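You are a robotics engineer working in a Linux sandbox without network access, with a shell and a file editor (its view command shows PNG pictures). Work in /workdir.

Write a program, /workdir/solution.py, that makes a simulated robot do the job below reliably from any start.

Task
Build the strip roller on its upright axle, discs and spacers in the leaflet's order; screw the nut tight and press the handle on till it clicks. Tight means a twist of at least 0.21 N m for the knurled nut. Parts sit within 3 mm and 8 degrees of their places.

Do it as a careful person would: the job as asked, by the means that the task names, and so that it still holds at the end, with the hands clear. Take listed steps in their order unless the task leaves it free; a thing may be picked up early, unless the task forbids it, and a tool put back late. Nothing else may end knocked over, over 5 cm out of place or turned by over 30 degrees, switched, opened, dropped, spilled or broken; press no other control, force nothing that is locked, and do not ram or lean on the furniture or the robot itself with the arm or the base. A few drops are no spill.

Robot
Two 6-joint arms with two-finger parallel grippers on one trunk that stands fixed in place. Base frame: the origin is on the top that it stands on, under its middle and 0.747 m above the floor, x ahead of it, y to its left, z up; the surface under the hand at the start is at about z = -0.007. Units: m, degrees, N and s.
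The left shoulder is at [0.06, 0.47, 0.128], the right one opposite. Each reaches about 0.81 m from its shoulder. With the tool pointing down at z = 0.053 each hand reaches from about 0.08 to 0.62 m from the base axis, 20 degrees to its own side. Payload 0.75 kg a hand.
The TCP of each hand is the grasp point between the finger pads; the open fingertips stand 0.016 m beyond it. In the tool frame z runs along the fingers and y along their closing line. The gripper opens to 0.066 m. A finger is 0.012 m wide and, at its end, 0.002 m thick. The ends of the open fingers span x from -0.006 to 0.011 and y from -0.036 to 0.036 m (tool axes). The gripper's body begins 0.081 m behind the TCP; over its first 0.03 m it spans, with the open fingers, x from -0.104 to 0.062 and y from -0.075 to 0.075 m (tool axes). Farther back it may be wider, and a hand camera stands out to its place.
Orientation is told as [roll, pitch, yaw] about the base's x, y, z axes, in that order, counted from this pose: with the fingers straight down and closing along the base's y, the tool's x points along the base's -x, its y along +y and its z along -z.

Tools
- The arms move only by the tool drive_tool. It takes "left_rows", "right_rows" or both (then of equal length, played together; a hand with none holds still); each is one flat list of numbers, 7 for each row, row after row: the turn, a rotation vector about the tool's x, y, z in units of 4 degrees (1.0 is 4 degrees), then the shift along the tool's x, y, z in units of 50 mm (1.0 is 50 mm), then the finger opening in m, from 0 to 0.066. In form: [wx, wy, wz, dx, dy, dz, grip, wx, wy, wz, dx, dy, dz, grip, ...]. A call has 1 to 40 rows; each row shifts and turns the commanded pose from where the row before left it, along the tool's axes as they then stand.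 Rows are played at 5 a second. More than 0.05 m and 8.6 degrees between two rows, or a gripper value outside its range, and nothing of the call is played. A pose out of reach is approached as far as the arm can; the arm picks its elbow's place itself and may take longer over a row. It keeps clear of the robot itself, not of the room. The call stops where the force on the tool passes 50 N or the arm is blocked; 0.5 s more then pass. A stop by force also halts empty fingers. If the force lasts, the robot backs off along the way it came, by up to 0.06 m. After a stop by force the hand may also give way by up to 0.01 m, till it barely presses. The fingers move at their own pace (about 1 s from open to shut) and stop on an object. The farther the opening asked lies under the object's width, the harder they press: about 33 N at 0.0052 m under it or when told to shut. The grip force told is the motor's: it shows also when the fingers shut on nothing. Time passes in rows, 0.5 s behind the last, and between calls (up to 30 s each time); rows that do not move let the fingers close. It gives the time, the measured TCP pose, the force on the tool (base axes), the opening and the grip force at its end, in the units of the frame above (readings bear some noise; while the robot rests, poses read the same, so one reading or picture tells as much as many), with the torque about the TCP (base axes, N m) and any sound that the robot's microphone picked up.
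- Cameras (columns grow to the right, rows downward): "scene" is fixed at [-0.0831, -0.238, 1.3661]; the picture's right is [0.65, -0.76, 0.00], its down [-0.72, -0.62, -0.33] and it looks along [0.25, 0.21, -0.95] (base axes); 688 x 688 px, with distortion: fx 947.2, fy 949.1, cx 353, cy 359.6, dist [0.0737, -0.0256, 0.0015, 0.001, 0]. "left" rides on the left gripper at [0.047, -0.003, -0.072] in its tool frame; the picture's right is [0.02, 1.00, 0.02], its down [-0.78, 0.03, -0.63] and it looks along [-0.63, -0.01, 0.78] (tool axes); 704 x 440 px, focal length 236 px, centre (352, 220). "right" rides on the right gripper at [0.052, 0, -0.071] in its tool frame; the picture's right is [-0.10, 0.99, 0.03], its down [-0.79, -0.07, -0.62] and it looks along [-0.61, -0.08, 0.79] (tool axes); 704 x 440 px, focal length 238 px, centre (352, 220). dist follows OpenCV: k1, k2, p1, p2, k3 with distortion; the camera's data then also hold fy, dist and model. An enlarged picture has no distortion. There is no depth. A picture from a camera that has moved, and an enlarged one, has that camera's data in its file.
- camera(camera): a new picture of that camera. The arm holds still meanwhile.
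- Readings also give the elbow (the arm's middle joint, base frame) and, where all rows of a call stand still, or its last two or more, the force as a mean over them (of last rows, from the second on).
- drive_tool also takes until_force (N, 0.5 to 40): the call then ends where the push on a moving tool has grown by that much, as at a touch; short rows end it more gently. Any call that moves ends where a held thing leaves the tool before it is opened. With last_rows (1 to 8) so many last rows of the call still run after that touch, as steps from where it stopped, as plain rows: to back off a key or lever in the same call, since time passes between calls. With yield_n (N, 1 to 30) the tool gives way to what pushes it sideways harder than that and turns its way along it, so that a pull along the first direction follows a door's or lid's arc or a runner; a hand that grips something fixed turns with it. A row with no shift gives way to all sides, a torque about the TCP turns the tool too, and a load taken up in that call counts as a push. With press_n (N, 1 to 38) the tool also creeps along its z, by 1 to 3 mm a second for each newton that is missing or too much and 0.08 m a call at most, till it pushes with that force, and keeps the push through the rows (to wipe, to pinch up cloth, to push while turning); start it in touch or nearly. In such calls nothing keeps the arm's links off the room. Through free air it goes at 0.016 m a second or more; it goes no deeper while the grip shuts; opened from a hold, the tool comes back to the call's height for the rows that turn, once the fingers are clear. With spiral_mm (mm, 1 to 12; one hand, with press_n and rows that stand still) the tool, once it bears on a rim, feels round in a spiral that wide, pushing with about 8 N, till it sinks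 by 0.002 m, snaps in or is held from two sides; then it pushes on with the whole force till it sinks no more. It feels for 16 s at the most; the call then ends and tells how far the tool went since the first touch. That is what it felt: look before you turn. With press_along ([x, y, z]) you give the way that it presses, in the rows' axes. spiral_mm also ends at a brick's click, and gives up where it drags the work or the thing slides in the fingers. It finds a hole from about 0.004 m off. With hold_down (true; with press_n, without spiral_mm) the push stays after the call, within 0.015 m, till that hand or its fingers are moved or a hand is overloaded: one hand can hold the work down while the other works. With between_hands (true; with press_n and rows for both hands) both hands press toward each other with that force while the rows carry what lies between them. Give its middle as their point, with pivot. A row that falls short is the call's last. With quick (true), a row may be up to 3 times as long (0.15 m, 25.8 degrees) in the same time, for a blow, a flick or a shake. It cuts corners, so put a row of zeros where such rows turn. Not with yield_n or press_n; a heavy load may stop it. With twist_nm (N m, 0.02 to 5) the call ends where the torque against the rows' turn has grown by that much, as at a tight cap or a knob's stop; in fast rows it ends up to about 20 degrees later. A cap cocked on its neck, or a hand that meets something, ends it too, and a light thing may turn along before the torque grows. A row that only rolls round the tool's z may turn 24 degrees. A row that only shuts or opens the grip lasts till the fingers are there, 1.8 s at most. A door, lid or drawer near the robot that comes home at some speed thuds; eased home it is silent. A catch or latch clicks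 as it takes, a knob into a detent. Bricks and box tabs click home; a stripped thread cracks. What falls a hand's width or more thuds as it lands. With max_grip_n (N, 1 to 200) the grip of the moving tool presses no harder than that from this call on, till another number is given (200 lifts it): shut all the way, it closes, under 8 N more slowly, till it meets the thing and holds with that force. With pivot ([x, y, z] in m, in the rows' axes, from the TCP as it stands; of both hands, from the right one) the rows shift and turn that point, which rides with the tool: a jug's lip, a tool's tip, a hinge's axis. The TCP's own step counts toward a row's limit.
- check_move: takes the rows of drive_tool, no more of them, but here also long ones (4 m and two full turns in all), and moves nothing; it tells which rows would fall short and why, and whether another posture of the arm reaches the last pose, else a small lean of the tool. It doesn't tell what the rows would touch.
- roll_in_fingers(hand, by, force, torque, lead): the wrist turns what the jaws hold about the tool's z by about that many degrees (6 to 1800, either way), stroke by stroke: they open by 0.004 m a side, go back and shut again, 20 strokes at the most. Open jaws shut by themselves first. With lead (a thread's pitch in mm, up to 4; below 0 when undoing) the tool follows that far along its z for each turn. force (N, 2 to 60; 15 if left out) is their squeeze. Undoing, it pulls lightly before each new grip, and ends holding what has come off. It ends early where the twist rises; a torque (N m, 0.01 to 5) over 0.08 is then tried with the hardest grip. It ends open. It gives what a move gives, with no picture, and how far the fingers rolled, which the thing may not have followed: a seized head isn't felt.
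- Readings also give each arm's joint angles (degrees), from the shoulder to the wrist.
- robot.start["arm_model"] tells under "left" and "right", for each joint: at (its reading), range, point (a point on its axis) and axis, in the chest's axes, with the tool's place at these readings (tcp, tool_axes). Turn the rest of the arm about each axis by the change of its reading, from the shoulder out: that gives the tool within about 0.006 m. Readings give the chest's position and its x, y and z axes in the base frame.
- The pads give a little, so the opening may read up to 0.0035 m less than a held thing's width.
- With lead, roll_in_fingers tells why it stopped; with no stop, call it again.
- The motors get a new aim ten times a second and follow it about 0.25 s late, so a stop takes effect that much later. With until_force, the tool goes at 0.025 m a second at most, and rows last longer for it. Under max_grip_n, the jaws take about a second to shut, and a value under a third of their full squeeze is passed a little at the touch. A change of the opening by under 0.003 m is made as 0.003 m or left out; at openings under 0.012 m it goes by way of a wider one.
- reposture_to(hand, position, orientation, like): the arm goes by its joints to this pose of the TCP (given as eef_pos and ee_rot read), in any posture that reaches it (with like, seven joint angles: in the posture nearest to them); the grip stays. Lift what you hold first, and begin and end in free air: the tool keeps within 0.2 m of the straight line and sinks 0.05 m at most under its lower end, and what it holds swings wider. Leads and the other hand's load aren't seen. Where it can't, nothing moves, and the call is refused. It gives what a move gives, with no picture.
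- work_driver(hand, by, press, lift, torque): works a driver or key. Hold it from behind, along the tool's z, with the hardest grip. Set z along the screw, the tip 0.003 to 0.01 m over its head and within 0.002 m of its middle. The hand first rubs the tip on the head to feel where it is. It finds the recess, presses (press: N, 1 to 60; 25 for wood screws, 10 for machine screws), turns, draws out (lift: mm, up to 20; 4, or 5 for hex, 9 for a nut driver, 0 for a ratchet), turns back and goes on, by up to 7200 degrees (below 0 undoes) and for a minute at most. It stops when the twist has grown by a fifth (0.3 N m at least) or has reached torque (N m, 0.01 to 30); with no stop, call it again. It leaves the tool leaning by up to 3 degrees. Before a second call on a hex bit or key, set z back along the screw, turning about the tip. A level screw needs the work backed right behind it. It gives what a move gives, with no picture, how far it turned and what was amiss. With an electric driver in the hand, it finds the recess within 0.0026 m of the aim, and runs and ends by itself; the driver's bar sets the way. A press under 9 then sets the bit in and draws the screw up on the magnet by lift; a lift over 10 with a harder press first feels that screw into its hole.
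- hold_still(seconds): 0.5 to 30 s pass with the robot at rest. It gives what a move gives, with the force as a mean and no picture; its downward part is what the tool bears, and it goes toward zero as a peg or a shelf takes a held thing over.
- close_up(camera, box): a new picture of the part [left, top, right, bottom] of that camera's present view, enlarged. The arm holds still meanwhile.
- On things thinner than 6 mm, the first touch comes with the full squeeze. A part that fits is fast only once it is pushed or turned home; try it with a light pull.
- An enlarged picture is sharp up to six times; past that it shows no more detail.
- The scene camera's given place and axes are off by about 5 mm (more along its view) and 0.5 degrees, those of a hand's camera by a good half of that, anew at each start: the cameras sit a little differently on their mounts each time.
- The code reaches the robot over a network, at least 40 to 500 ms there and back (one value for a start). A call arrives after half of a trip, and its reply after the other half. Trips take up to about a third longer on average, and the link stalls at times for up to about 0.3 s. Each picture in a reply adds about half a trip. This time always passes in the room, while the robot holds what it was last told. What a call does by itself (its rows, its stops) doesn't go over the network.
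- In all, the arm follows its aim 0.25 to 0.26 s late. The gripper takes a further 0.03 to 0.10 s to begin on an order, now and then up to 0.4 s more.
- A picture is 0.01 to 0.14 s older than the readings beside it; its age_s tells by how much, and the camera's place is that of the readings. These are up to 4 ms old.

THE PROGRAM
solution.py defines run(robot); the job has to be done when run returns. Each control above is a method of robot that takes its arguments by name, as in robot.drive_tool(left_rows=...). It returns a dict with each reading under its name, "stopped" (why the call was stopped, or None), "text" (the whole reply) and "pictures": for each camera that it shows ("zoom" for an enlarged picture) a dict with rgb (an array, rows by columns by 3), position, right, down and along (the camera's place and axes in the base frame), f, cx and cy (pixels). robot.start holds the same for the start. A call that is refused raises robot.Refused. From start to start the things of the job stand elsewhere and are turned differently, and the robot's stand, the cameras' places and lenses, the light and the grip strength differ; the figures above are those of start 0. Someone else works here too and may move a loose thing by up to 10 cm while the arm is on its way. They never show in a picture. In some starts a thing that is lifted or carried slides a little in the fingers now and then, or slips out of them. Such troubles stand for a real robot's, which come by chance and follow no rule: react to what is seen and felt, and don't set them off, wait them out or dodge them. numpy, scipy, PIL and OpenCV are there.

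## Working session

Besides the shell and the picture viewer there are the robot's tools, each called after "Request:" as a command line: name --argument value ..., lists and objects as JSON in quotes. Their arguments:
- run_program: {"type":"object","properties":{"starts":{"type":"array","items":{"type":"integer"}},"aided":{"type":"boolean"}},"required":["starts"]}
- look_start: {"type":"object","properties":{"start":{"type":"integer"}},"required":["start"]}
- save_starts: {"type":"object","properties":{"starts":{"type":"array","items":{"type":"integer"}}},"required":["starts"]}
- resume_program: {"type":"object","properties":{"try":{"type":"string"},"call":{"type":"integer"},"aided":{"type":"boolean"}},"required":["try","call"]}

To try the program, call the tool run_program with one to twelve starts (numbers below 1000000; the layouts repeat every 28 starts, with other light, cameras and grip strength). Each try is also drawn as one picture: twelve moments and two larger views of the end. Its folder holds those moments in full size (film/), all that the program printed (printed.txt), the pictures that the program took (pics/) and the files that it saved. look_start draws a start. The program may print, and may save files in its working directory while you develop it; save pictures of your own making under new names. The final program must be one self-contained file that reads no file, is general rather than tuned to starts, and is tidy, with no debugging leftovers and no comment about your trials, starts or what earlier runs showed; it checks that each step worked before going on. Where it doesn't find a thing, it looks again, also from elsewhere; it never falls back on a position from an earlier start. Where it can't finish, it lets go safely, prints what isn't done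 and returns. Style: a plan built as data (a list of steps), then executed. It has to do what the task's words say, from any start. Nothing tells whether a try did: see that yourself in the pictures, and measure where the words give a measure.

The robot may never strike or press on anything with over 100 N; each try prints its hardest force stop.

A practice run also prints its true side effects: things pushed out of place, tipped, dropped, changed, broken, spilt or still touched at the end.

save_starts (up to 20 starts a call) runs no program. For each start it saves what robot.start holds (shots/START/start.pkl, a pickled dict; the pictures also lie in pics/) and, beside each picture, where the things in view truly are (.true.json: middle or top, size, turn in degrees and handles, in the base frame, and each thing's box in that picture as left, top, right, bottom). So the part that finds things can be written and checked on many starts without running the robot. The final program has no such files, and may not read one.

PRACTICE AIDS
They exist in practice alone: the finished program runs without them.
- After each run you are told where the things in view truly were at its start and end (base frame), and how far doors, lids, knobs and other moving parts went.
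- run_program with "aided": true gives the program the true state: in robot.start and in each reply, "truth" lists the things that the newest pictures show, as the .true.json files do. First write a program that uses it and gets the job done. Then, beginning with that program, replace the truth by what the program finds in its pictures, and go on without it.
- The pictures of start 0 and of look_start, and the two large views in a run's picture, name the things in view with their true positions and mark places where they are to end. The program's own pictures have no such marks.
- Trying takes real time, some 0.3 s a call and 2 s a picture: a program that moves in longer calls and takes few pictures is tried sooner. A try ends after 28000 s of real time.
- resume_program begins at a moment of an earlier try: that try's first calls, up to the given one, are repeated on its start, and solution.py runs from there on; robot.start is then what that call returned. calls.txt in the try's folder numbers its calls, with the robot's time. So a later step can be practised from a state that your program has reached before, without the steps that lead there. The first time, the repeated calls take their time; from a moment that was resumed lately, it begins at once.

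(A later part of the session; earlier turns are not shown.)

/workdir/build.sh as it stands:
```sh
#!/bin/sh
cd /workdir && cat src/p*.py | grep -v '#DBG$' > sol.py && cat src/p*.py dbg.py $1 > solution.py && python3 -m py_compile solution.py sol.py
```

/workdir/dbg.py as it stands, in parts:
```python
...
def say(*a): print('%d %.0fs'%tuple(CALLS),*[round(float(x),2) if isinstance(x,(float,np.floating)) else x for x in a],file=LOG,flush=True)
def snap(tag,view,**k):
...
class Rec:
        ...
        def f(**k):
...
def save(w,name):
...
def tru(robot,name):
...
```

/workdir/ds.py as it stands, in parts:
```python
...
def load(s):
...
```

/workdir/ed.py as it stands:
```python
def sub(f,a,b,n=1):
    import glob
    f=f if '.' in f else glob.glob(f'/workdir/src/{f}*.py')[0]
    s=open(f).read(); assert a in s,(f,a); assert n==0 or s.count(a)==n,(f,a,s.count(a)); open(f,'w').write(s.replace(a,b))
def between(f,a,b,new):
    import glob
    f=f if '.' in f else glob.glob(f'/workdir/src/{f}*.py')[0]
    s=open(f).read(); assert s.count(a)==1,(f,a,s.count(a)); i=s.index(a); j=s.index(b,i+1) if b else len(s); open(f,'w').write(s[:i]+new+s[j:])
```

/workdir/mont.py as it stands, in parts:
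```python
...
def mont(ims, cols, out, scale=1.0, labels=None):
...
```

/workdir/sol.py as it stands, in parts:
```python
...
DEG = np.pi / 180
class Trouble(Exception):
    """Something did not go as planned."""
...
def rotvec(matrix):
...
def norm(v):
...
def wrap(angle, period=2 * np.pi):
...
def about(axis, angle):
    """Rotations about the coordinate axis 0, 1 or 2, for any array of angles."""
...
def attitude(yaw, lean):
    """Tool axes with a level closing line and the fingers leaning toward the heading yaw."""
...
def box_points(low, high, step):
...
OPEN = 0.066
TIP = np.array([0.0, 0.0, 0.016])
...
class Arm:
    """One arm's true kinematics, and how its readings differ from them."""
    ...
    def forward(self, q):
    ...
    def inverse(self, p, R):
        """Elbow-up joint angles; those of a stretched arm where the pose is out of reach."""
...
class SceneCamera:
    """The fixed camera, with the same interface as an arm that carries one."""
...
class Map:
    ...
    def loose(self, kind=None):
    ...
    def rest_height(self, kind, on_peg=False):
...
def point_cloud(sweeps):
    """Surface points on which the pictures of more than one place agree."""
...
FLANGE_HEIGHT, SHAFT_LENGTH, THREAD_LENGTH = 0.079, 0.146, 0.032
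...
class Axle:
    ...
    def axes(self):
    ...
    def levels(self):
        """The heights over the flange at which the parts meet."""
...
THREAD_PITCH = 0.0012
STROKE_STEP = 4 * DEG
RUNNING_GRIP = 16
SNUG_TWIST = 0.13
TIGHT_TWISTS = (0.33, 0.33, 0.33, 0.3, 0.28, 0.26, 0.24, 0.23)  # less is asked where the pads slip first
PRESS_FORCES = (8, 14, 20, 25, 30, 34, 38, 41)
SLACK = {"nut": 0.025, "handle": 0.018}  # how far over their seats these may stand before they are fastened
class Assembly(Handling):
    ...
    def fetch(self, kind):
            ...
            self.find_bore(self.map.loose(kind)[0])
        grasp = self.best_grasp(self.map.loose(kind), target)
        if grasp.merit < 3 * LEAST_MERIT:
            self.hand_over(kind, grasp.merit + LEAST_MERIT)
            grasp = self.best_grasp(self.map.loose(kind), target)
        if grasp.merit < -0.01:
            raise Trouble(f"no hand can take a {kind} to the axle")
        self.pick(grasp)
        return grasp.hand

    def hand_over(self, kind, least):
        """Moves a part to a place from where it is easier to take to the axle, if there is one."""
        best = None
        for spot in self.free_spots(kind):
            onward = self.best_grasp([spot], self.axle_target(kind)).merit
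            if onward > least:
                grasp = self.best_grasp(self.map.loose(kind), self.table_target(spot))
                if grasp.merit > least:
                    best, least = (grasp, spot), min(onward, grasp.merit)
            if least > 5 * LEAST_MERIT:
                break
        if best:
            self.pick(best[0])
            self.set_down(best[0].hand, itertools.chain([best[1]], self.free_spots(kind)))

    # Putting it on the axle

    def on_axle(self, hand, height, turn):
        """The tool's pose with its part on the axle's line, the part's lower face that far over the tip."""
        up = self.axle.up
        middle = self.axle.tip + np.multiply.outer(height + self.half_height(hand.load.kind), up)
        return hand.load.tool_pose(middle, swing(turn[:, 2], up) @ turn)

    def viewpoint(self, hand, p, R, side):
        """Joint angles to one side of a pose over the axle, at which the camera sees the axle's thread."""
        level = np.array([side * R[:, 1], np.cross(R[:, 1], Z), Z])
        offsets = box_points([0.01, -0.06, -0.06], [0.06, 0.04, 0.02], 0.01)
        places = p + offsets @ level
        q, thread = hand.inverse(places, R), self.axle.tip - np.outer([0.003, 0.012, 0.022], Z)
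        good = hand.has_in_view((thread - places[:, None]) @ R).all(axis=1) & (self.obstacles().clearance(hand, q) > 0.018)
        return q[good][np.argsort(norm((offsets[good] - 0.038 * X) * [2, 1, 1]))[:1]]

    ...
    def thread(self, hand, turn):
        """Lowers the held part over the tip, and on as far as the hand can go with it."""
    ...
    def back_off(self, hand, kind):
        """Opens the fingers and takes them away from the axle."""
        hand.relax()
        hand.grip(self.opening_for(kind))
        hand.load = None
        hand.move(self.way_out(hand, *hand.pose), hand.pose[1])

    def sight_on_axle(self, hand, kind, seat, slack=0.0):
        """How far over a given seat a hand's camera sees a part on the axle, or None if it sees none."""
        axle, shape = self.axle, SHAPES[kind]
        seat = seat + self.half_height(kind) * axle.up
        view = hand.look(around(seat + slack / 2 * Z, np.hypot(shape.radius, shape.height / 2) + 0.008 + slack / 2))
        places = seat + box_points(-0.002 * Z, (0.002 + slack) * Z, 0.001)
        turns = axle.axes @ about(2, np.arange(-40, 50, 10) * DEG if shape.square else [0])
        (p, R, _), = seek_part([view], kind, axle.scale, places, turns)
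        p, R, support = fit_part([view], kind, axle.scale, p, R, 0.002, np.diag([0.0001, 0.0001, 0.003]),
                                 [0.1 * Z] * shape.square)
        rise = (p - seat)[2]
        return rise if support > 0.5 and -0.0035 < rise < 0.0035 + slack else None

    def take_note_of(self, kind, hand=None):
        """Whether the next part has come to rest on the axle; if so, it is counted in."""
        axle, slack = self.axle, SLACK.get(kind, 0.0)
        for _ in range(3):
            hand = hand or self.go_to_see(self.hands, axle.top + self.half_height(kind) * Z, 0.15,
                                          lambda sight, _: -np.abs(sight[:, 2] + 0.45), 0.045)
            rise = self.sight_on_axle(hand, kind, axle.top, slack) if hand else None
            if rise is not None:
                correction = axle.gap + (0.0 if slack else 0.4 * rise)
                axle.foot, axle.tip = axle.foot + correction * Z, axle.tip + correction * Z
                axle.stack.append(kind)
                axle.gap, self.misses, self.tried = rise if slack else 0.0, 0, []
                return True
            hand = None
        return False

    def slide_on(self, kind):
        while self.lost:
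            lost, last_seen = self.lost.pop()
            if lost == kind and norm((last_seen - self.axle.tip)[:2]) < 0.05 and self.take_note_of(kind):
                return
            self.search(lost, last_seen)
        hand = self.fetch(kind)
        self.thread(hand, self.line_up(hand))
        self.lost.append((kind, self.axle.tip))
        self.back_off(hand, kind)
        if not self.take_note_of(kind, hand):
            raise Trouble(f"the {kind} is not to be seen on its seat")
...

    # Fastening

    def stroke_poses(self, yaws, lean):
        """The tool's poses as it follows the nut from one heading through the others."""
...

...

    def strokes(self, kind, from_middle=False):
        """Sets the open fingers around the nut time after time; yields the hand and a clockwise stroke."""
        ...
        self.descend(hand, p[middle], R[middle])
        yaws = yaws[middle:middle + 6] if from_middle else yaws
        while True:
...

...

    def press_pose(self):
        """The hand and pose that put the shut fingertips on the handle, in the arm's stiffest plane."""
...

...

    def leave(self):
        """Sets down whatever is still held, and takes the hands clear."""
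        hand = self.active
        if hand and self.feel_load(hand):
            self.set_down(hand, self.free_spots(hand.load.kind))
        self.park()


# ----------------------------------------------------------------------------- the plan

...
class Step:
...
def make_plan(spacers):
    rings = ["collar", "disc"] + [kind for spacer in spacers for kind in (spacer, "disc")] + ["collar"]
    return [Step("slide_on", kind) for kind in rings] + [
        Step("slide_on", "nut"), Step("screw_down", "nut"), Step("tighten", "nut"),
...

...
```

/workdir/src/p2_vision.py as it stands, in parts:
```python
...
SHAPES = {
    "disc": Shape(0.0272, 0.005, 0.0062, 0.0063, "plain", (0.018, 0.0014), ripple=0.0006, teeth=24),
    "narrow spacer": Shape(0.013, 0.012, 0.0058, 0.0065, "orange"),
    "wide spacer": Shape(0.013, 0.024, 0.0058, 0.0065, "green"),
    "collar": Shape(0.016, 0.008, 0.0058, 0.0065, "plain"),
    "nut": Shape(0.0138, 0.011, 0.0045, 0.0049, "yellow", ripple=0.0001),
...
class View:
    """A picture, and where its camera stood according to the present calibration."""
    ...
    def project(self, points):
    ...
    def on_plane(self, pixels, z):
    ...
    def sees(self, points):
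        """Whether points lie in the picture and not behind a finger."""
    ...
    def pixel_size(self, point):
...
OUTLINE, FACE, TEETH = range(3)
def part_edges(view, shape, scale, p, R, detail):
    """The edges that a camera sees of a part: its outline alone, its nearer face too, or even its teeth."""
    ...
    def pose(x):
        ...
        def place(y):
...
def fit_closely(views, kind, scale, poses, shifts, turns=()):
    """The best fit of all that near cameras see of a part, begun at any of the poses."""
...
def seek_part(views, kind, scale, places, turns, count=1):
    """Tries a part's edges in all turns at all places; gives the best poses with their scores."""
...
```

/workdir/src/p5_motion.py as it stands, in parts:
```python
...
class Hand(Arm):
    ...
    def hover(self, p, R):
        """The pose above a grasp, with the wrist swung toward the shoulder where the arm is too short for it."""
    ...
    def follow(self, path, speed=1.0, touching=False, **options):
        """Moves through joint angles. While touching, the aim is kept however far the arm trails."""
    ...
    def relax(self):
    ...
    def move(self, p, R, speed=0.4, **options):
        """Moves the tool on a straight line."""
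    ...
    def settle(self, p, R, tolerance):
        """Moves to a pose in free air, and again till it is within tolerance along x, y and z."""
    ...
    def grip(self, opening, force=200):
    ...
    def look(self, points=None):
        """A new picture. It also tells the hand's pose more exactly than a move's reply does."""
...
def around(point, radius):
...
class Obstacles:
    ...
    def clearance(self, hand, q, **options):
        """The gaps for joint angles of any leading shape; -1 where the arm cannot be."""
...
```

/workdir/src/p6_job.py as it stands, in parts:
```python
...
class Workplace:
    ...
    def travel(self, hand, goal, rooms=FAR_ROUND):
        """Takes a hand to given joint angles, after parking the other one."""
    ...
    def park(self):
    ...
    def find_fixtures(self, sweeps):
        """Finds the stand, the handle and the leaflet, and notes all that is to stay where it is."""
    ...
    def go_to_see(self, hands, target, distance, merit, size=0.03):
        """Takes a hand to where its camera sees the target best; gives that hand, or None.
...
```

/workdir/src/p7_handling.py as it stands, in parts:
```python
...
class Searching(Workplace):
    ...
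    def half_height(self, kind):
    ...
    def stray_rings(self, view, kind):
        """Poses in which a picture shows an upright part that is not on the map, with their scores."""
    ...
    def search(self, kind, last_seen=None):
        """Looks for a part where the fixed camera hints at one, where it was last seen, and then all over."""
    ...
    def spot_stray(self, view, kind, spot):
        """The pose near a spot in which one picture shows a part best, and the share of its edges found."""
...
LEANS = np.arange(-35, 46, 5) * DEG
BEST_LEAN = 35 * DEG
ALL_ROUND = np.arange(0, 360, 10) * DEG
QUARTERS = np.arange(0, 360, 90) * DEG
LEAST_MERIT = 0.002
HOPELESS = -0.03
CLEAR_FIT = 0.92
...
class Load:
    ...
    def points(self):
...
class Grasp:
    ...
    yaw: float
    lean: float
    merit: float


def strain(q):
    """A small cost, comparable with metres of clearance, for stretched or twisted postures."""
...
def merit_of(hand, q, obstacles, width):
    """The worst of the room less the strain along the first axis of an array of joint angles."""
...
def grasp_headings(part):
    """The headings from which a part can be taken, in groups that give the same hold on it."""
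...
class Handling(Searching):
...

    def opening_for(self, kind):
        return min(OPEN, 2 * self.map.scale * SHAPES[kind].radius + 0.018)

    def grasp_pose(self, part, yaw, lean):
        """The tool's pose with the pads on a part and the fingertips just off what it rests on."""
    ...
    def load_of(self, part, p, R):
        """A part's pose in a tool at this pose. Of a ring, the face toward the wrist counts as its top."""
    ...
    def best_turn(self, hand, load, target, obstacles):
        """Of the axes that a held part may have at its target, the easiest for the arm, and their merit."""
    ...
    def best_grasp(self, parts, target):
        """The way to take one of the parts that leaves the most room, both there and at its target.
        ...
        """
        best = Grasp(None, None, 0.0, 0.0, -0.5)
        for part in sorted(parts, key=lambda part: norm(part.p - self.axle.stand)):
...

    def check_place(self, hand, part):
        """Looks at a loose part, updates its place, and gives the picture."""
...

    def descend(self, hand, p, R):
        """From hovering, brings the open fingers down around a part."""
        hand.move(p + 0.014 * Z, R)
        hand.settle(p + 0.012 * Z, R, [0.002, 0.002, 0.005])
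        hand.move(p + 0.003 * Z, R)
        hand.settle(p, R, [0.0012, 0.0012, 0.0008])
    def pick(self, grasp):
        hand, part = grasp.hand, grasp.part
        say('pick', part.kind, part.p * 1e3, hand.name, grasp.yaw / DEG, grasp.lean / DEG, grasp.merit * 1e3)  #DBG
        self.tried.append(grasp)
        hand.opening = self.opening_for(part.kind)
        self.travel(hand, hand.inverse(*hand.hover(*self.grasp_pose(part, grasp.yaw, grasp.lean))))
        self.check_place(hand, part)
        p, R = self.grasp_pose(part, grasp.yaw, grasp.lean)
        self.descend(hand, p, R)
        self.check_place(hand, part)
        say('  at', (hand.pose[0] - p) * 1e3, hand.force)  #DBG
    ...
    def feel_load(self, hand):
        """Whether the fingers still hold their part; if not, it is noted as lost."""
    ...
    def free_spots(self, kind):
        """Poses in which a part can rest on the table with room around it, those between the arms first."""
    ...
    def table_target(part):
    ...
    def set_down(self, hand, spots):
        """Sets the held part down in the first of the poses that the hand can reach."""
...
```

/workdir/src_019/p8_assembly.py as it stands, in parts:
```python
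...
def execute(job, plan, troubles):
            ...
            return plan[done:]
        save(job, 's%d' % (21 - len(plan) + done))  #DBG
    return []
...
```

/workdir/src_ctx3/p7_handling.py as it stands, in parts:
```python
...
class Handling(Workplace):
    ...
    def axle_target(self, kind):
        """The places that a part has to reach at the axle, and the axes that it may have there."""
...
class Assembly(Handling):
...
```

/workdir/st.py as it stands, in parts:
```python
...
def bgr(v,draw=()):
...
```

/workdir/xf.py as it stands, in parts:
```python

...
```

```bash
cd /workdir && export OMP_NUM_THREADS=1 OPENBLAS_NUM_THREADS=1 && python3 - <<'E'
from ed import *
sub('p8','''TIGHT_TWISTS = (0.33, 0.33, 0.33, 0.3, 0.28, 0.26, 0.24, 0.23)  # less is asked where the pads slip first
''','''LEAST_TWIST, AMPLE_TWIST, MOST_TWIST = 0.23, 0.32, 0.38
''')
between('p8','        grasp = self.best_grasp(self.map.loose(kind), target)\n        if grasp.merit < 3','    # Putting it on the axle','''        grasp = self.best_grasp(self.map.loose(kind), target)
        if grasp.merit < 3 * LEAST_MERIT:
            self.move_aside(self.map.loose(kind), max(grasp.merit + LEAST_MERIT, HOPELESS))
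            grasp = self.best_grasp(self.map.loose(kind), target)
        if grasp.merit < HOPELESS:
            raise Trouble(f"no hand can take a {kind} to the axle")
        self.pick(grasp)
        return grasp.hand

    def move_aside(self, parts, least):
        """Moves one of some like parts to where it is easier to take to the axle, if that gains more than least."""
        kind, best = parts[0].kind, None
        for spot in self.free_spots(kind):
            onward = self.best_grasp([spot], self.axle_target(kind)).merit
            if onward > least:
                grasp = self.best_grasp(parts, self.table_target(spot))
                merit = min(onward, grasp.merit + 0.1 * onward)
                if merit > least:
                    best, least = (grasp, spot), merit
            if least > 5 * LEAST_MERIT:
                break
        if best:
            self.pick(best[0])
            self.set_down(best[0].hand, itertools.chain([best[1]], self.free_spots(kind)))

    def hemmed_in(self, part):
        """Whether a part will be hard to take once the axle is full."""
        target = self.table_target(next(self.free_spots(part.kind)))
        stack, self.axle.stack = self.axle.stack, ["disc"] * int(SHAFT_LENGTH / SHAPES["disc"].height)
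        merit = self.best_grasp([part], target).merit
        self.axle.stack = stack
        return merit < LEAST_MERIT

    def make_room_around(self, _axle):
        """Moves the parts away that the growing stack would shut in."""
        self.empty_hands()
        self.find_lost()
        for part in sorted(self.map.loose(), key=lambda part: -norm(part.p - self.axle.stand)):
            if not part.on_peg and norm(part.p - self.axle.stand) < 0.12 and self.hemmed_in(part):
                self.move_aside([part], HOPELESS)

''')
between('p8','    def sight_on_axle(','    # Fastening','''    def sight_on_axle(self, hand, kind, seat, slack=0.0):
        """How far over a given seat a hand's camera sees a part on the axle, or None if it sees none."""
        axle, shape = self.axle, SHAPES[kind]
        seat = seat + self.half_height(kind) * axle.up
        view = hand.look(around(seat + slack / 2 * Z, np.hypot(shape.radius, shape.height / 2) + 0.008 + slack / 2))
        places = seat + box_points(-0.002 * Z, (0.002 + slack) * Z, 0.002)
        turns = axle.axes @ about(2, np.arange(-40, 50, 10) * DEG if shape.square else [0])
        poses = [seek_part([view], kind, axle.scale, place[None], turns)[0] for place in places]
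        p, R, support = fit_closely([view], kind, axle.scale, poses, np.diag([0.001, 0.001, 0.002]), [0.1 * Z] * shape.square)
        snap('seat', view, kind=kind, p=p, R=R, scale=axle.scale, seat=seat); say('  seat', (p - seat) * 1e3, support, rotvec(R @ axle.axes.T)[2] / DEG)  #DBG
        *aside, rise = p - seat
        return rise if support > 0.55 and norm(aside) < 0.005 and -0.0035 < rise < 0.0035 + slack else None

    def take_note_of(self, kind, hand=None):
        """Whether the next part has come to rest on the axle; if so, it is counted in."""
        axle, slack = self.axle, SLACK.get(kind, 0.0)
        for _ in range(3):
            hand = hand or self.go_to_see(self.hands, axle.top + self.half_height(kind) * Z, 0.15,
                                          lambda sight, _: -np.abs(sight[:, 2] + 0.45), 0.045)
            rise = self.sight_on_axle(hand, kind, axle.top, slack) if hand else None
            if rise is not None:
                correction = axle.gap + (0.0 if slack else 0.4 * rise)
                axle.foot, axle.tip = axle.foot + correction * Z, axle.tip + correction * Z
                axle.stack.append(kind)
                axle.gap, self.misses, self.tried = rise if slack else 0.0, 0, []
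                return True
            hand = None
        return False

    def comb_axle(self, kind):
        """Runs the fingers down both sides of the thread, in case a part hangs askew on it."""
        axle, obstacles, width = self.axle, self.obstacles(axle=False), 0.018
        lowest = max(-0.045, axle.levels[-1] + 2 * self.half_height(kind) + 0.012 - axle.length)
        R = attitude(ALL_ROUND, BEST_LEAN)
        p = axle.tip + np.outer([max(lowest, 0) + 0.04, lowest], axle.up)[:, None] - R @ (TIP + 0.003 * X)
        merits = np.array([merit_of(hand, hand.inverse(p, R), obstacles, width) for hand in self.hands])
        hand, k = self.hands[merits.max(axis=1).argmax()], merits.max(axis=0).argmax()
        hand.opening = width
        self.travel(hand, hand.inverse(p[0, k], R[k]))
        hand.settle(p[0, k], R[k], [0.001, 0.001, 0.003])
        hand.move(p[1, k], R[k], speed=0.1, touching=True, until_force=15)
        hand.move(p[0, k], R[k], speed=0.2)

    def slide_on(self, kind):
        if any(lost == kind and norm((p - self.axle.tip)[:2]) < 0.04 for lost, p in self.lost[-1:]):
            for combed in (False, True):
                if self.take_note_of(kind):
                    self.lost.pop()
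                    return
                if not combed:
                    self.comb_axle(kind)
        self.find_lost()
        hand = self.fetch(kind)
        self.thread(hand, self.line_up(hand))
        self.lost.append((kind, self.axle.tip))
        self.back_off(hand, kind)
        if not self.take_note_of(kind, hand):
            raise Trouble(f"the {kind} is not to be seen on its seat")
        self.lost.pop()

''')
sub('p8','''        """Opens the fingers and takes them away from the axle."""
        hand.relax()
        hand.grip(self.opening_for(kind))
        hand.load = None
''','''        """Opens the fingers and takes them away from the axle."""
        hand.load = None
        hand.relax()
        hand.grip(self.opening_for(kind))
''')
between('p8','        yaws = yaws[middle:middle + 6]','    def press_pose(','''        yaws = yaws[middle:] if from_middle else yaws
        for _ in range(count):
            path = hand.inverse(*self.stroke_poses(yaws, lean))
            hand.follow(path[norm(path - hand.q).argmin()::-1], speed=1.3)
            rise = self.sight_on_axle(hand, kind, axle.top - 2 * self.half_height(kind) * axle.up)
            axle.gap += -THREAD_PITCH * np.ptp(yaws) / (2 * np.pi) if rise is None else rise
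            p, R = self.stroke_poses(yaws, lean)
            hand.settle(p[0], R[0], [0.002, 0.002, 0.0015])
            yield hand, hand.inverse(p, R)
            hand.grip(self.opening_for(kind))

    def screw_down(self, kind):
        """Runs the nut down its thread with a light grip, till it is snug or sinks no more."""
        gaps = []
        for hand, path in self.strokes(kind, 30):
            gaps += [self.axle.gap] * len(path)
            a_turn = int(2 * np.pi / STROKE_STEP)
            if len(gaps) > a_turn + len(path) and gaps[-1] > gaps[-a_turn - len(path)] - THREAD_PITCH / 3:
                break
            hand.grip(0.0, RUNNING_GRIP)
            if hand.follow(path, speed=1.3, touching=True, twist_nm=SNUG_TWIST):
                break
            say('stroke', self.axle.gap * 1e3, hand.width * 1e3, (hand.pose[0] - hand.forward(path[-1])[0]) * 1e3, hand.force, hand.torque * 100, tru(self.robot, 'nut'))  #DBG
        self.back_off(hand, kind)
        if self.axle.gap > 0.003:
            raise Trouble(f"the {kind} has not run down its thread")

    def twists(self, hand, path):
        """Makes a stroke step by step, and yields the twist about the axle that is read after each."""
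        for q in path[1:]:
            hand.follow([q], touching=True)
            yield (hand.torque + np.cross(hand.pose[0] - self.axle.top, hand.force)) @ self.axle.up

    def tighten(self, kind):
        """Turns the nut with a firm grip till it has held against an ample twist in two strokes."""
        strokes = self.strokes(kind, 16, from_middle=True)
        friction, held = np.median(list(self.twists(*next(strokes)))), [0.0]
        for hand, path in strokes:
            hand.grip(0.0)
            twists = np.zeros(0)
            for twist in self.twists(hand, path):
                twists = np.append(twists, twist - friction)
                if twists[-1] > MOST_TWIST or np.sum(twists > SNUG_TWIST) > 6:  # by then the pads are slipping
                    break
            say('tight', friction * 100, twists * 100, hand.width * 1e3, hand.force, tru(self.robot, 'nut'))  #DBG
            held = sorted(held + [twists.max()])
            if held[-2] > AMPLE_TWIST:
                break
        self.back_off(hand, kind)
        if held[-2] < LEAST_TWIST:
            raise Trouble(f"the {kind} does not get tight")

''')
sub('p8','def strokes(self, kind, from_middle=False):','def strokes(self, kind, count, from_middle=False):')
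between('p8','    def leave(self):','# ----------------------------------------------------------------------------- the plan','''    def leave(self):
        self.empty_hands()
        self.park()


''')
sub('p8','''        hand.relax()
        p, R = hand.pose
        at_axle''','''        hand.relax()
        hand.grip(hand.opening)
        p, R = hand.pose
        at_axle''')
sub('p8','''    return [Step("slide_on", kind) for kind in rings] + [''','''    return [Step("make_room_around", "axle")] + [Step("slide_on", kind) for kind in rings] + [''')
sub('p8',"save(job, 's%d' % (21 - len(plan) + done))","save(job, 't%d' % (21 - len(plan) + done))")
open('/workdir/src/p7_handling.py','a').write('''
    def empty_hands(self):
        hand = self.active
        if hand and self.feel_load(hand):
            self.set_down(hand, self.free_spots(hand.load.kind))

    def find_lost(self):
        while self.lost:
            self.search(*self.lost.pop())
''')
E
./build.sh xf.py; cat xd.py dry.py t31.py | head -90
```

```text
def run(robot):
    import sys
    robot=Rec(robot); w=restore(f'/workdir/runs/{sys.argv[1]}/s0.pkl',robot); t=time.time()
    V=w.views
    if V: w.find_fixtures([V[9:17],V[17:25],V[28:36],V[36:44]])
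    for h in w.hands: h.note(robot.start)
    T=(Trouble,robot.Refused)
    global ATTEMPTS; ATTEMPTS=2
    plan=[s for s in make_plan(['wide spacer','narrow spacer','narrow spacer']*2)]
    for k,p in (('wide spacer',[0.4,0.027,0]),('nut',[0.5,-0.145,0])):
        if len(w.map.loose(k))<KIT[k]: w.map.parts.append(Part(k,p+w.map.rest_height(k)*Z))
    say(execute(w,plan,T)); w.leave(); say(time.time()-t)
"""dry run of solution.py with a kinematic stub robot and stubbed vision; exec'd into G"""
import os,sys,pickle,time,numpy as np
os.chdir('/workdir/dry')
import types
m=types.ModuleType('drymod'); sys.modules['drymod']=m; G=m.__dict__
exec(compile(open('/workdir/solution.py').read(),'solution.py','exec'),G); globals().update({k:v for k,v in G.items() if not k.startswith('__')})
class Fake:
    class Refused(Exception): pass
    def __init__(s,run,state):
        st=pickle.load(open(f'/workdir/runs/{run}/start.pkl','rb')); w=restore(f'/workdir/runs/{run}/{state}.pkl',None)
        s.P={h.name:(h.reading[:3],rot(h.reading[3:])) for h in w.hands}; s.r=dict(st,stopped=None,text='',clock=0.); s.r.pop('truth',None); s.turned=0
        for h in w.hands: s.r[h.name+'_width']=h.width
        s.start=s.drive_tool(); s.H={h.name:h for h in w.hands}
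        for h in w.hands: s.P[h.name]=h.as_read(h.q-h.sag(h.q))
    def drive_tool(s,**k):
        r=s.r; r['stopped']=None
        for h in s.P:
            p,R=s.P[h]; rows=np.reshape(k.get(h+'_rows',[]),(-1,7))
            for row in rows:
                assert norm(row[:3])*4<8.6 and norm(row[3:6])<1 and 0<=row[6]<=0.066,row
                p=p+R@row[3:6]*0.05; R=R@rot(row[:3]*4*DEG); r[h+'_width']=row[6] or 0.03; r['clock']+=0.2
            s.P[h]=p,R
            if k:
                H=s.H[h]; q=H.joints_at(np.r_[p,rotvec(R)]); p,R=H.as_read(q+H.sag(q+H.sag(q)))
            r[h+'_eef_pos']=p; r[h+'_ee_rot']=Rotation.from_matrix(R@DOWN).as_euler('xyz',degrees=True)
        r['clock']+=0.8
        if 'twist_nm' in k:
            s.turned+=1
            if s.turned>3: r['stopped']='twist'
        return dict(r)
class V:
    c=np.zeros(3)
Hand.look=lambda s,p=None:V
G['FRICTION']*=0.0
G['snap']=lambda *a,**k:None; G['save']=lambda *a:None; G['moved']=lambda *a:None
G['fit_part']=lambda v,k,s,p,R,*a,**kw:(p,R,0.9)
G['seek_part']=lambda v,k,s,P,T,count=1:[(P[min(2,len(P)-1)],T[len(T)//2],0.9)]
G['bore_darkness']=lambda *a:0.5
Axle.fit=lambda *a:0.9
if __name__=='__main__':
    G['run'](Fake(sys.argv[1],sys.argv[2])); print(open('log.txt').read())
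"""planner check on saved survey states: grasp, viewpoints, routes"""
from st import *
for run in sys.argv[1:]:
    w=state(run,'s0'); t0=time.time()
    V=w.views; w.find_fixtures([V[9:17],V[17:25],V[28:36],V[36:44]])
    print(run)
    for kind in [s.kind for s in make_plan(['wide spacer','narrow spacer','narrow spacer']*2) if s.action=='slide_on']:
        if not w.map.loose(kind): w.axle.stack.append(kind); continue
        tg=w.axle_target(kind); g=w.best_grasp(w.map.loose(kind),tg); h=g.hand
        if h is None: print(kind,'none'); w.axle.stack.append(kind); continue
        p,R=w.grasp_pose(g.part,g.yaw,g.lean); h.load=w.load_of(g.part,p,R); g.part.there=False; h.opening=0; h.width=2*w.map.scale*SHAPES[kind].radius; w.active=h
        turn=w.best_turn(h,h.load,tg,w.obstacles())[0]; p,R=w.on_axle(h,0.025,turn)
        Q=[q for s in (1,-1) for q in w.viewpoint(h,p,R,s)]+[h.inverse(*w.on_axle(h,0.018,turn))]; L=[]
        for a,b in zip(Q,Q[1:]):
            r=h.as_read(a); h.reading=np.r_[r[0],rotvec(r[1])]
            try: L.append(round(norm(np.diff(h.forward(w.obstacles().route(h,b,CLOSE_BY))[0],axis=0)).sum()*1e3))
            except NoWay: L.append(None)
        if kind in('handle','nut') or len(w.axle.stack) in (0,1,2,13) or len(Q)<3 or g.merit<0.008: print(' ',kind,h.name,round(g.lean/DEG),round(g.merit*1e3,1),[(h.forward(q)[0]-p)@np.array([R[:,1],np.cross(R[:,1],Z),Z]).T*1e3 for q in Q[:-1]],L)
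        h.load=None; w.axle.stack.append(kind)
    print(round(time.time()-t0))
```

```bash
cd /workdir && export OMP_NUM_THREADS=1 OPENBLAS_NUM_THREADS=1 && python3 - <<'E'
from ed import *
sub('p8','yaws = yaws[middle:] if from_middle else yaws','yaws = yaws[middle - 2:middle + 11] if short else yaws')
sub('p8','count, from_middle=False):','count, short=False):')
sub('p8','16, from_middle=True)','16, short=True)')
sub('dry.py',"G['seek_part']","G['fit_closely']=lambda v,k,s,P,*a,**kw:(*P[min(1,len(P)-1)][:2],0.95)\nG['seek_part']")
sub('dry.py',"lambda *a:0.5","lambda v,s,face,R:0.5 if (sys.argv[3]=='a') else 0.0")
sub('dry.py',"        r['clock']+=0.8\n","        r['clock']+=0.8\n        for h in s.P: r[h+'_wrist_torque']=[0,0,0.6*(r[h+'_width']==0.03)]\n        r['text']='heard click' if s.turned and 'until_force' in k else ''\n")
sub('dry.py',"os.chdir('/workdir/dry')","os.makedirs('/workdir/dry/'+sys.argv[3],exist_ok=True); os.chdir('/workdir/dry/'+sys.argv[3])")
E
./build.sh xd.py; cat > dr.sh <<'E'
#!/bin/sh
# dr.sh RUN  : dry runs with both bore directions, prints only hard picks
for b in a b; do python3 dry.py $1 s0 $b > dry/$b.txt 2>&1 & done; wait
f() { sed 's/EXC .*Trouble: /EXC /; s/EXC .*NoWay: /EXC /; s/  */ /g; s/\[ /[/g' | awk '/ pick /{ if ($NF<7) print; next} /set down|EXC|Error|no way|Step|line [0-9]/{print}' | cut -d' ' -f1,3- | cut -c1-140; }
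echo "== $1"; f < dry/a.txt; echo " b:"; f < dry/b.txt | grep -v -e collar -e spacer -e nut -e disc
E
chmod +x dr.sh; time ./dr.sh 019_start64
```

```text
== 019_start64
0 pick collar [443.7 -24.4 -1.9] right 130.0 35.0 -12.44
8 set down collar [160. 103.6 -1.9] 19.34
256 set down nut [160. 83.9 -0.4] 19.19
326 pick handle [508. 66. 6.3] left -96.0 10.0 -4.58
 b:
326 pick handle [508. 66. 6.3] left 264.0 10.0 -4.58
real	0m26.982s
user	0m52.500s
sys	0m0.896s
```

```bash
cd /workdir && export OMP_NUM_THREADS=1 OPENBLAS_NUM_THREADS=1 && cat > t45.py <<'E'
from st import *
np.set_printoptions(precision=1)
w=state('019_start64','s0'); V=w.views; w.find_fixtures([V[9:17],V[17:25],V[28:36],V[36:44]])
kind='collar'
part=max(w.map.loose(kind),key=lambda p:p.p[0]); O=w.obstacles(without=part); hand=w.hands[1]
for lean,yaw in ((0,170),(0,180),(5,160),(5,150),(10,150),(15,140),(35,130)):
    p,R=w.grasp_pose(part,yaw*DEG,lean*DEG); Q=np.linspace(hand.inverse(p,R),hand.inverse(*hand.hover(p,R)),3)
    print(lean,yaw,O.clearance(hand,Q,fine=True,width=w.opening_for(kind))*1e3,strain(Q)*1e3,Q[0]/DEG,Q[2]/DEG)
print(hand.limits/DEG,hand.errors[:6]/DEG)
vs=sorted((v for v in V if v.sees(part.p)),key=lambda v:v.pixel_size(part.p))[:4]
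P=w.obstacles().tree.data; P=P[(P[:,2]<0.02)&(norm(P-part.p)<.13)]
mont([bgr(v,[P]) for v in vs],2,'v/a.png',.8,['']*4)
E
python3 t45.py
```

```text
0 170 [-35.2 -39.  -15.4] [6.  5.9 5.7] [  49.5   58.7   35.4    0.    85.9 -120.5] [  49.5   50.9   37.2   -0.    87.2 -120.5]
0 180 [-34.6 -38.3 -28.8] [6.1 6.  5.8] [  49.5   58.5   35.8    0.    85.7 -130.5] [  49.5   50.9   37.2    0.    87.3 -130.5]
5 160 [-1000. -1000. -1000.] [7.5 6.9 6.3] [  47.9   62.6   27.9    4.6   91.4 -112.1] [  47.6   52.9   33.4    4.7   89.8 -112. ]
5 150 [-1000.  -1000.      9.9] [6.7 6.2 5.7] [  47.8   61.    30.9    4.9   89.1 -102.3] [  47.5   51.5   36.1    5.    87.7 -102.2]
10 150 [-1000. -1000. -1000.] [7.8 7.2 6.5] [  46.1   63.6   26.1    9.7   92.7 -103.7] [  45.5   53.8   32.1    9.9   90.8 -103.5]
15 140 [-1000.     14.6    11.3] [6.5 6.  5.4] [ 44.3  61.1  31.8  14.9  88.7 -96.3] [ 43.4  51.6  37.1  15.3  87.3 -96. ]
35 130 [-7.9 14.9 35. ] [4.6 5.1 5.6] [ 37.7  58.3  42.9  35.3  82.2 -98.4] [ 35.9  54.7  37.5  35.   89.7 -94.6]
[[-175. -104.    2. -175. -105. -175.]
 [ 175.   70.  178.  175.  126.  175.]] [ 0.2  0.4 -0.7 -0.6  1.9 -0.2]
```

View /workdir/v/a.png

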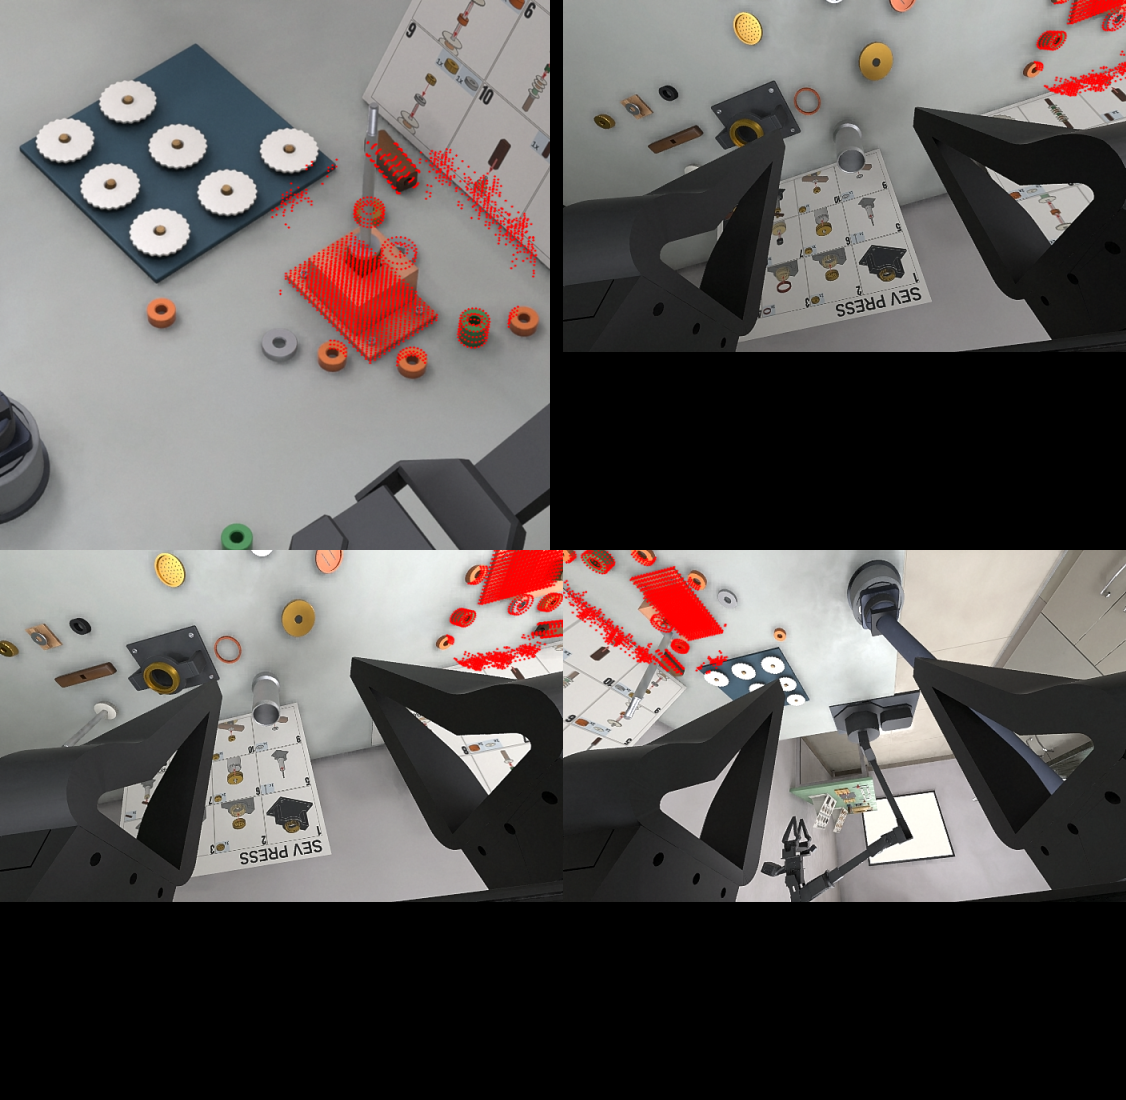

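```bash
cd /workdir && export OMP_NUM_THREADS=1 OPENBLAS_NUM_THREADS=1 && python3 - <<'E'
from ed import *
sub('p7','''    lean: float
    merit: float
''','''    lean: float
    opening: float
    merit: float
''')
sub('p7','''    def opening_for(self, kind):
        return min(OPEN, 2 * self.map.scale * SHAPES[kind].radius + 0.018)
''','''    def opening_for(self, kind, play=PLAYS[0]):
        return min(OPEN, 2 * self.map.scale * SHAPES[kind].radius + play)
''')
sub('p7','LEAST_MERIT = 0.002\n','PLAYS = (0.018, 0.010)  # how much wider than a part the fingers open, as a rule and where room is short\nLEAST_MERIT = 0.002\n')
between('p7','        best = Grasp(None, None','    def check_place','''        best = Grasp(None, None, 0.0, 0.0, OPEN, -0.5)
        for play, part in itertools.product(PLAYS, sorted(parts, key=lambda part: norm(part.p - self.axle.stand))):
            if best.merit > (7 if part.on_peg else 3) * LEAST_MERIT:
                break
            obstacles, opening = self.obstacles(without=part), self.opening_for(part.kind, play)
            for lean, hand, yaws in itertools.product(LEANS[::-1], self.hands, grasp_headings(part)):
                cost = 0.01 * abs(lean - BEST_LEAN) * part.upright + 0.001 * (hand is not self.active)
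                cost += (PLAYS[0] - play) / 2
                p, R = self.grasp_pose(part, yaws, lean)
                approach = np.linspace(hand.inverse(p, R), hand.inverse(*hand.hover(p, R)), 3)
                merits = merit_of(hand, approach, obstacles, opening) - cost
                for old in self.tried:
                    merits -= 0.003 * (norm(old.part.p - part.p) < 0.01) * (np.abs(wrap(yaws - old.yaw)) < 0.5)
                k = merits.argmax()
                if merits[k] > best.merit:
                    there = self.best_turn(hand, self.load_of(part, p[k], R[k]), target, obstacles)[1] - cost
                    if there > best.merit:
                        best = Grasp(hand, part, yaws[k], lean, opening, min(merits[k], there))
        return best

''')
sub('p7','''    def descend(self, hand, p, R):
        """From hovering, brings the open fingers down around a part."""
        hand.move(p + 0.014 * Z, R)
        hand.settle(p + 0.012 * Z, R, [0.002, 0.002, 0.005])
''','''    def descend(self, hand, p, R, pause=0.012):
        """From hovering, brings the tool down to a pose, with a pause to aim at the given height over it."""
        hand.move(p + (pause + 0.002) * Z, R)
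        hand.settle(p + pause * Z, R, [0.002, 0.002, 0.005])
''')
sub('p7','''        hand.opening = self.opening_for(part.kind)
        self.travel(hand, hand.inverse(*hand.hover''','''        hand.opening = grasp.opening
        self.travel(hand, hand.inverse(*hand.hover''')
sub('p7','''        self.descend(hand, p, R)
        self.check_place''','''        self.descend(hand, p, R, max(np.ptp(part.points(self.map.scale)[:, 2]), 0.012))
        self.check_place''')
sub('p7','grasp.lean / DEG, grasp.merit * 1e3)','grasp.lean / DEG, round(grasp.opening * 1e3), grasp.merit * 1e3)')
E
./build.sh xd.py; for s in 64 58 61 62 65; do ./dr.sh 019_start$s; done
```

```text
== 019_start64
0 pick collar [443.7 -24.4 -1.9] right 130.0 35.0 51 -12.44
8 set down collar [160. 103.6 -1.9] 19.34
256 set down nut [160. 83.9 -0.4] 19.19
326 pick handle [508. 66. 6.3] left -96.0 10.0 43 -4.58
 b:
326 pick handle [508. 66. 6.3] left 264.0 10.0 43 -4.58
== 019_start58
287 pick handle [234. -58. 10.4] right 18.0 10.0 41 5.89
 b:
287 pick handle [234. -58. 10.4] right 18.0 10.0 41 5.89
295 set down handle [160. 5.4 10.4] 19.23
== 019_start61
296 pick handle [192. -364. 6.6] right 264.0 45.0 42 -7.48
 b:
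296 pick handle [192. -364. 6.6] right -96.0 45.0 42 -7.48
303 set down handle [200. -53.6 6.6] 17.61
== 019_start62
297 pick handle [408. -224. 8.6] right 36.0 -30.0 35 -2.86
 b:
297 pick handle [408. -224. 8.6] right 36.0 -30.0 35 -2.86
304 set down handle [160. -73.2 8.6] 14.68
== 019_start65
 b:
```

```bash
cd /workdir && export OMP_NUM_THREADS=1 OPENBLAS_NUM_THREADS=1 && cat >> st.py <<'E'
def snaps(run,lo=0,hi=1e9,tags=None):
    st=pickle.load(open(f'runs/{run}/start.pkl','rb'))
    with open(f'runs/{run}/snap.pkl','rb') as f:
        while True:
            try: d=pickle.load(f)
            except EOFError: break
            if not lo<=d['call']<=hi or tags and d['tag'] not in tags: continue
            c=SceneCamera(st) if d['cam']=='scene' else Arm(d['cam'],st)
            c.errors,c.white,c.width=d['errors'],d['white'],d['width']
            pic=dict(d['pic']); pic['rgb']=cv2.imdecode(pic['rgb'],1)
            d['v']=View(c,pic); yield d
E
cat > t46.py <<'E'
"""search offline: t46.py RUN state kind lo hi"""
from st import *
run,s,kind,lo,hi=sys.argv[1:6]; w=state(run,s); x,y=map(float,sys.argv[6:8])
min(w.map.loose(kind),key=lambda p:norm(p.p[:2]*1e3-[x,y])).there=False
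ims=[];lab=[]
for d in snaps(run,int(lo),int(hi),['scene','seek']):
    v=d['v']; t=time.time()
    if d['tag']=='scene':
        r=w.stray_rings(v,kind)
        if r: print(d['call'],'scene',[(p*1e3,round(float(s),2)) for p,_,s in r][:3])
    else:
        spot=d.get('spot',v.on_plane(v.size/2,w.map.rest_height(kind)))
        p,R,s=w.spot_stray(v,kind,spot); print(d['call'],spot*1e3,p*1e3,R[:,2]*100,round(s,2),round(time.time()-t,1))
        ims.append(bgr(v,[part_edges(v,SHAPES[kind],w.map.scale,p,R,FACE)[0]])); lab.append('%d %.2f'%(d['call'],s))
mont(ims[:12],4,'v/a.png',.45,lab)
E
grep -E "pick collar|search" runs/019_start57/log.txt | cut -c1-70; grep -E "pick collar|search" runs/019_start60/log.txt | cut -c1-70 | head -5;  python3 t46.py 019_start57 s0 collar 168 235 177 80
```

```text
157 306s pick collar [183.7  92.6  -0.2] left 30.0 35.0 17.62
177 353s search collar [(array([176.8,  83.4,  -0.2]), 0.91), (array([
388 1020s EXC ob, step.action)(step.kind) | File "solution.py", line 1
388 1020s pick collar [ 502.  -272.5   -0.2] right 290.0 45.0 15.1
768 1588s search collar [(array([ 221.8, -323.6,   -0.2]), 0.91), (arr
782 1626s pick collar [175.7  84.2  -7.3] left 352.56 40.0 17.37
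794 1640s search collar [(array([176.8,  83.4,  -0.2]), 0.91), (array(
1003 2312s EXC ob, step.action)(step.kind) | File "solution.py", line 
1013 2319s search collar [(array([ 218. , -323.8,   -0.2]), 0.93), (ar
1055 2462s pick collar [176.2  84.5  -1.6] left 40.0 35.0 18.61
1072 2484s search collar [(array([176.8,  83.4,  -0.2]), 0.91), (array
1096 2562s pick collar [176.3  84.7  -2.6] left -74.46 15.0 15.19
157 340s pick collar [456.8 157.9  -1.8] left 220.0 35.0 16.98
577 1098s pick collar [ 444.8 -221.8   -1.8] right 300.0 35.0 17.72
597 1123s search collar [(array([469.1,   8.9,  -1.8]), 0.98), (array(
605 1154s pick collar [ 416.2 -221.1   -8.6] right 15.19 30.0 15.38
617 1162s search collar [(array([469.1,   8.9,  -1.8]), 0.97), (array(
177 scene [(array([288.7, 315.7,  51.8]), 0.46)]
177 scene [(array([176. ,  84.5,  -0.2]), 0.94), (array([173.2,  78. ,   9.8]), 0.93), (array([170. ,  70.1,  21.8]), 0.91)]
177 scene [(array([176. ,  84.5,  -0.2]), 0.93), (array([173.2,  77. ,   9.8]), 0.91), (array([170. ,  69.1,  21.8]), 0.89)]
177 scene [(array([ 469.3, -285.4,   51.8]), 0.73)]
179 [173.   92.   -0.2] [176.1  84.8  -0.1] [ 6.1 -9.1 99.4] 0.8 0.1
185 [ 509.4 -378.6   -0.2] [ 529.4 -384.7   43.5] [10.2 99.4 -5.1] 0.7 2.6
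187 [ 182.1 -324.1   -0.2] [ 122.1 -382.4    2.6] [-65.4 -65.6  37.6] 0.43 2.8
191 [ 203.8 -337.    -0.2] [ 219.3 -402.4   -8.6] [-7.4 99.4 -8.5] 0.42 2.6
196 [ 488.  -478.9   -0.2] [ 515.7 -438.5   11.8] [-97.3  21.7  -8.1] 0.56 2.7
201 [205.8  57.1  -0.2] [176.   84.5  -2.8] [ -1.3   2.1 100. ] 0.91 0.1
205 [91.2 48.  -0.2] [179.4  85.2  -2.7] [-42.5  -2.9  90.5] 0.88 0.1
209 [221.7 168.6  -0.2] [174.4  82.2  -7. ] [17.3 15.5 97.3] 0.96 0.1
213 [ 90.  169.8  -0.2] [0. 0. 0.] [  0.   0. 100.] 0.0 2.5
217 [216.3 -71.   -0.2] [ 167.9 -121.8   23.6] [ 94.4  23.9 -22.8] 0.27 2.4
221 [ 89.4 -61.2  -0.2] [ 40.  -11.7 -26.8] [-83.4  35.1  42.5] 0.44 2.5
225 [334.9  49.2  -0.2] [299.1 105.2  -0.5] [99.9 -0.5 -4.7] 0.46 2.3
230 [331.6 154.7  -0.2] [289.6 172.9 -15. ] [-2.3 99.9  4.8] 0.59 2.4
234 [201.9 278.2  -0.2] [259.5 289.9  64.5] [-96.3  -3.1 -26.8] 0.58 2.5
```

```bash
cd /workdir && export OMP_NUM_THREADS=1 OPENBLAS_NUM_THREADS=1 && cat > t47.py <<'E'
from st import *
np.set_printoptions(precision=0)
ims=[]
for run in sys.argv[1:]:
    w=state(run,'s0'); V=w.views; S=[V[9:17],V[17:25],V[28:36],V[36:44]]; w.find_fixtures(S)
    part=w.map.loose('handle')[0]; C=point_cloud(S)
    d=cKDTree(part.points(w.map.scale)).query(C)[0]; N=C[(d>.016)&(d<.04)&(C[:,2]>w.map.table-.008)]
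    print(run,len(N),np.sort(N[:,2]-w.map.table)[::-1][:30]*1e3)
    vs=sorted((v for v in V if v.sees(part.p)),key=lambda v:v.pixel_size(part.p))[:1]
    P=w.fixtures; P=P[(norm(P-part.p)<.09)]
    for v in vs:
        im=bgr(v,[P]); x,y=v.project(part.p).astype(int); im=cv2.copyMakeBorder(im,150,150,150,150,0)[y:y+300,x:x+300]; ims.append(im)
mont(ims,3,'v/a.png',1.3,sys.argv[1:])
E
python3 t47.py 019_start58 019_start61 019_start62
```

```text
019_start58 5 [34.  7.  5.  4.  1.]
019_start61 0 []Traceback (most recent call last):
  File "/workdir/t47.py", line 6, in <module>
    part=w.map.loose('handle')[0]; C=point_cloud(S)
         ~~~~~~~~~~~~~~~~~~~~~^^^
IndexError: list index out of range
```

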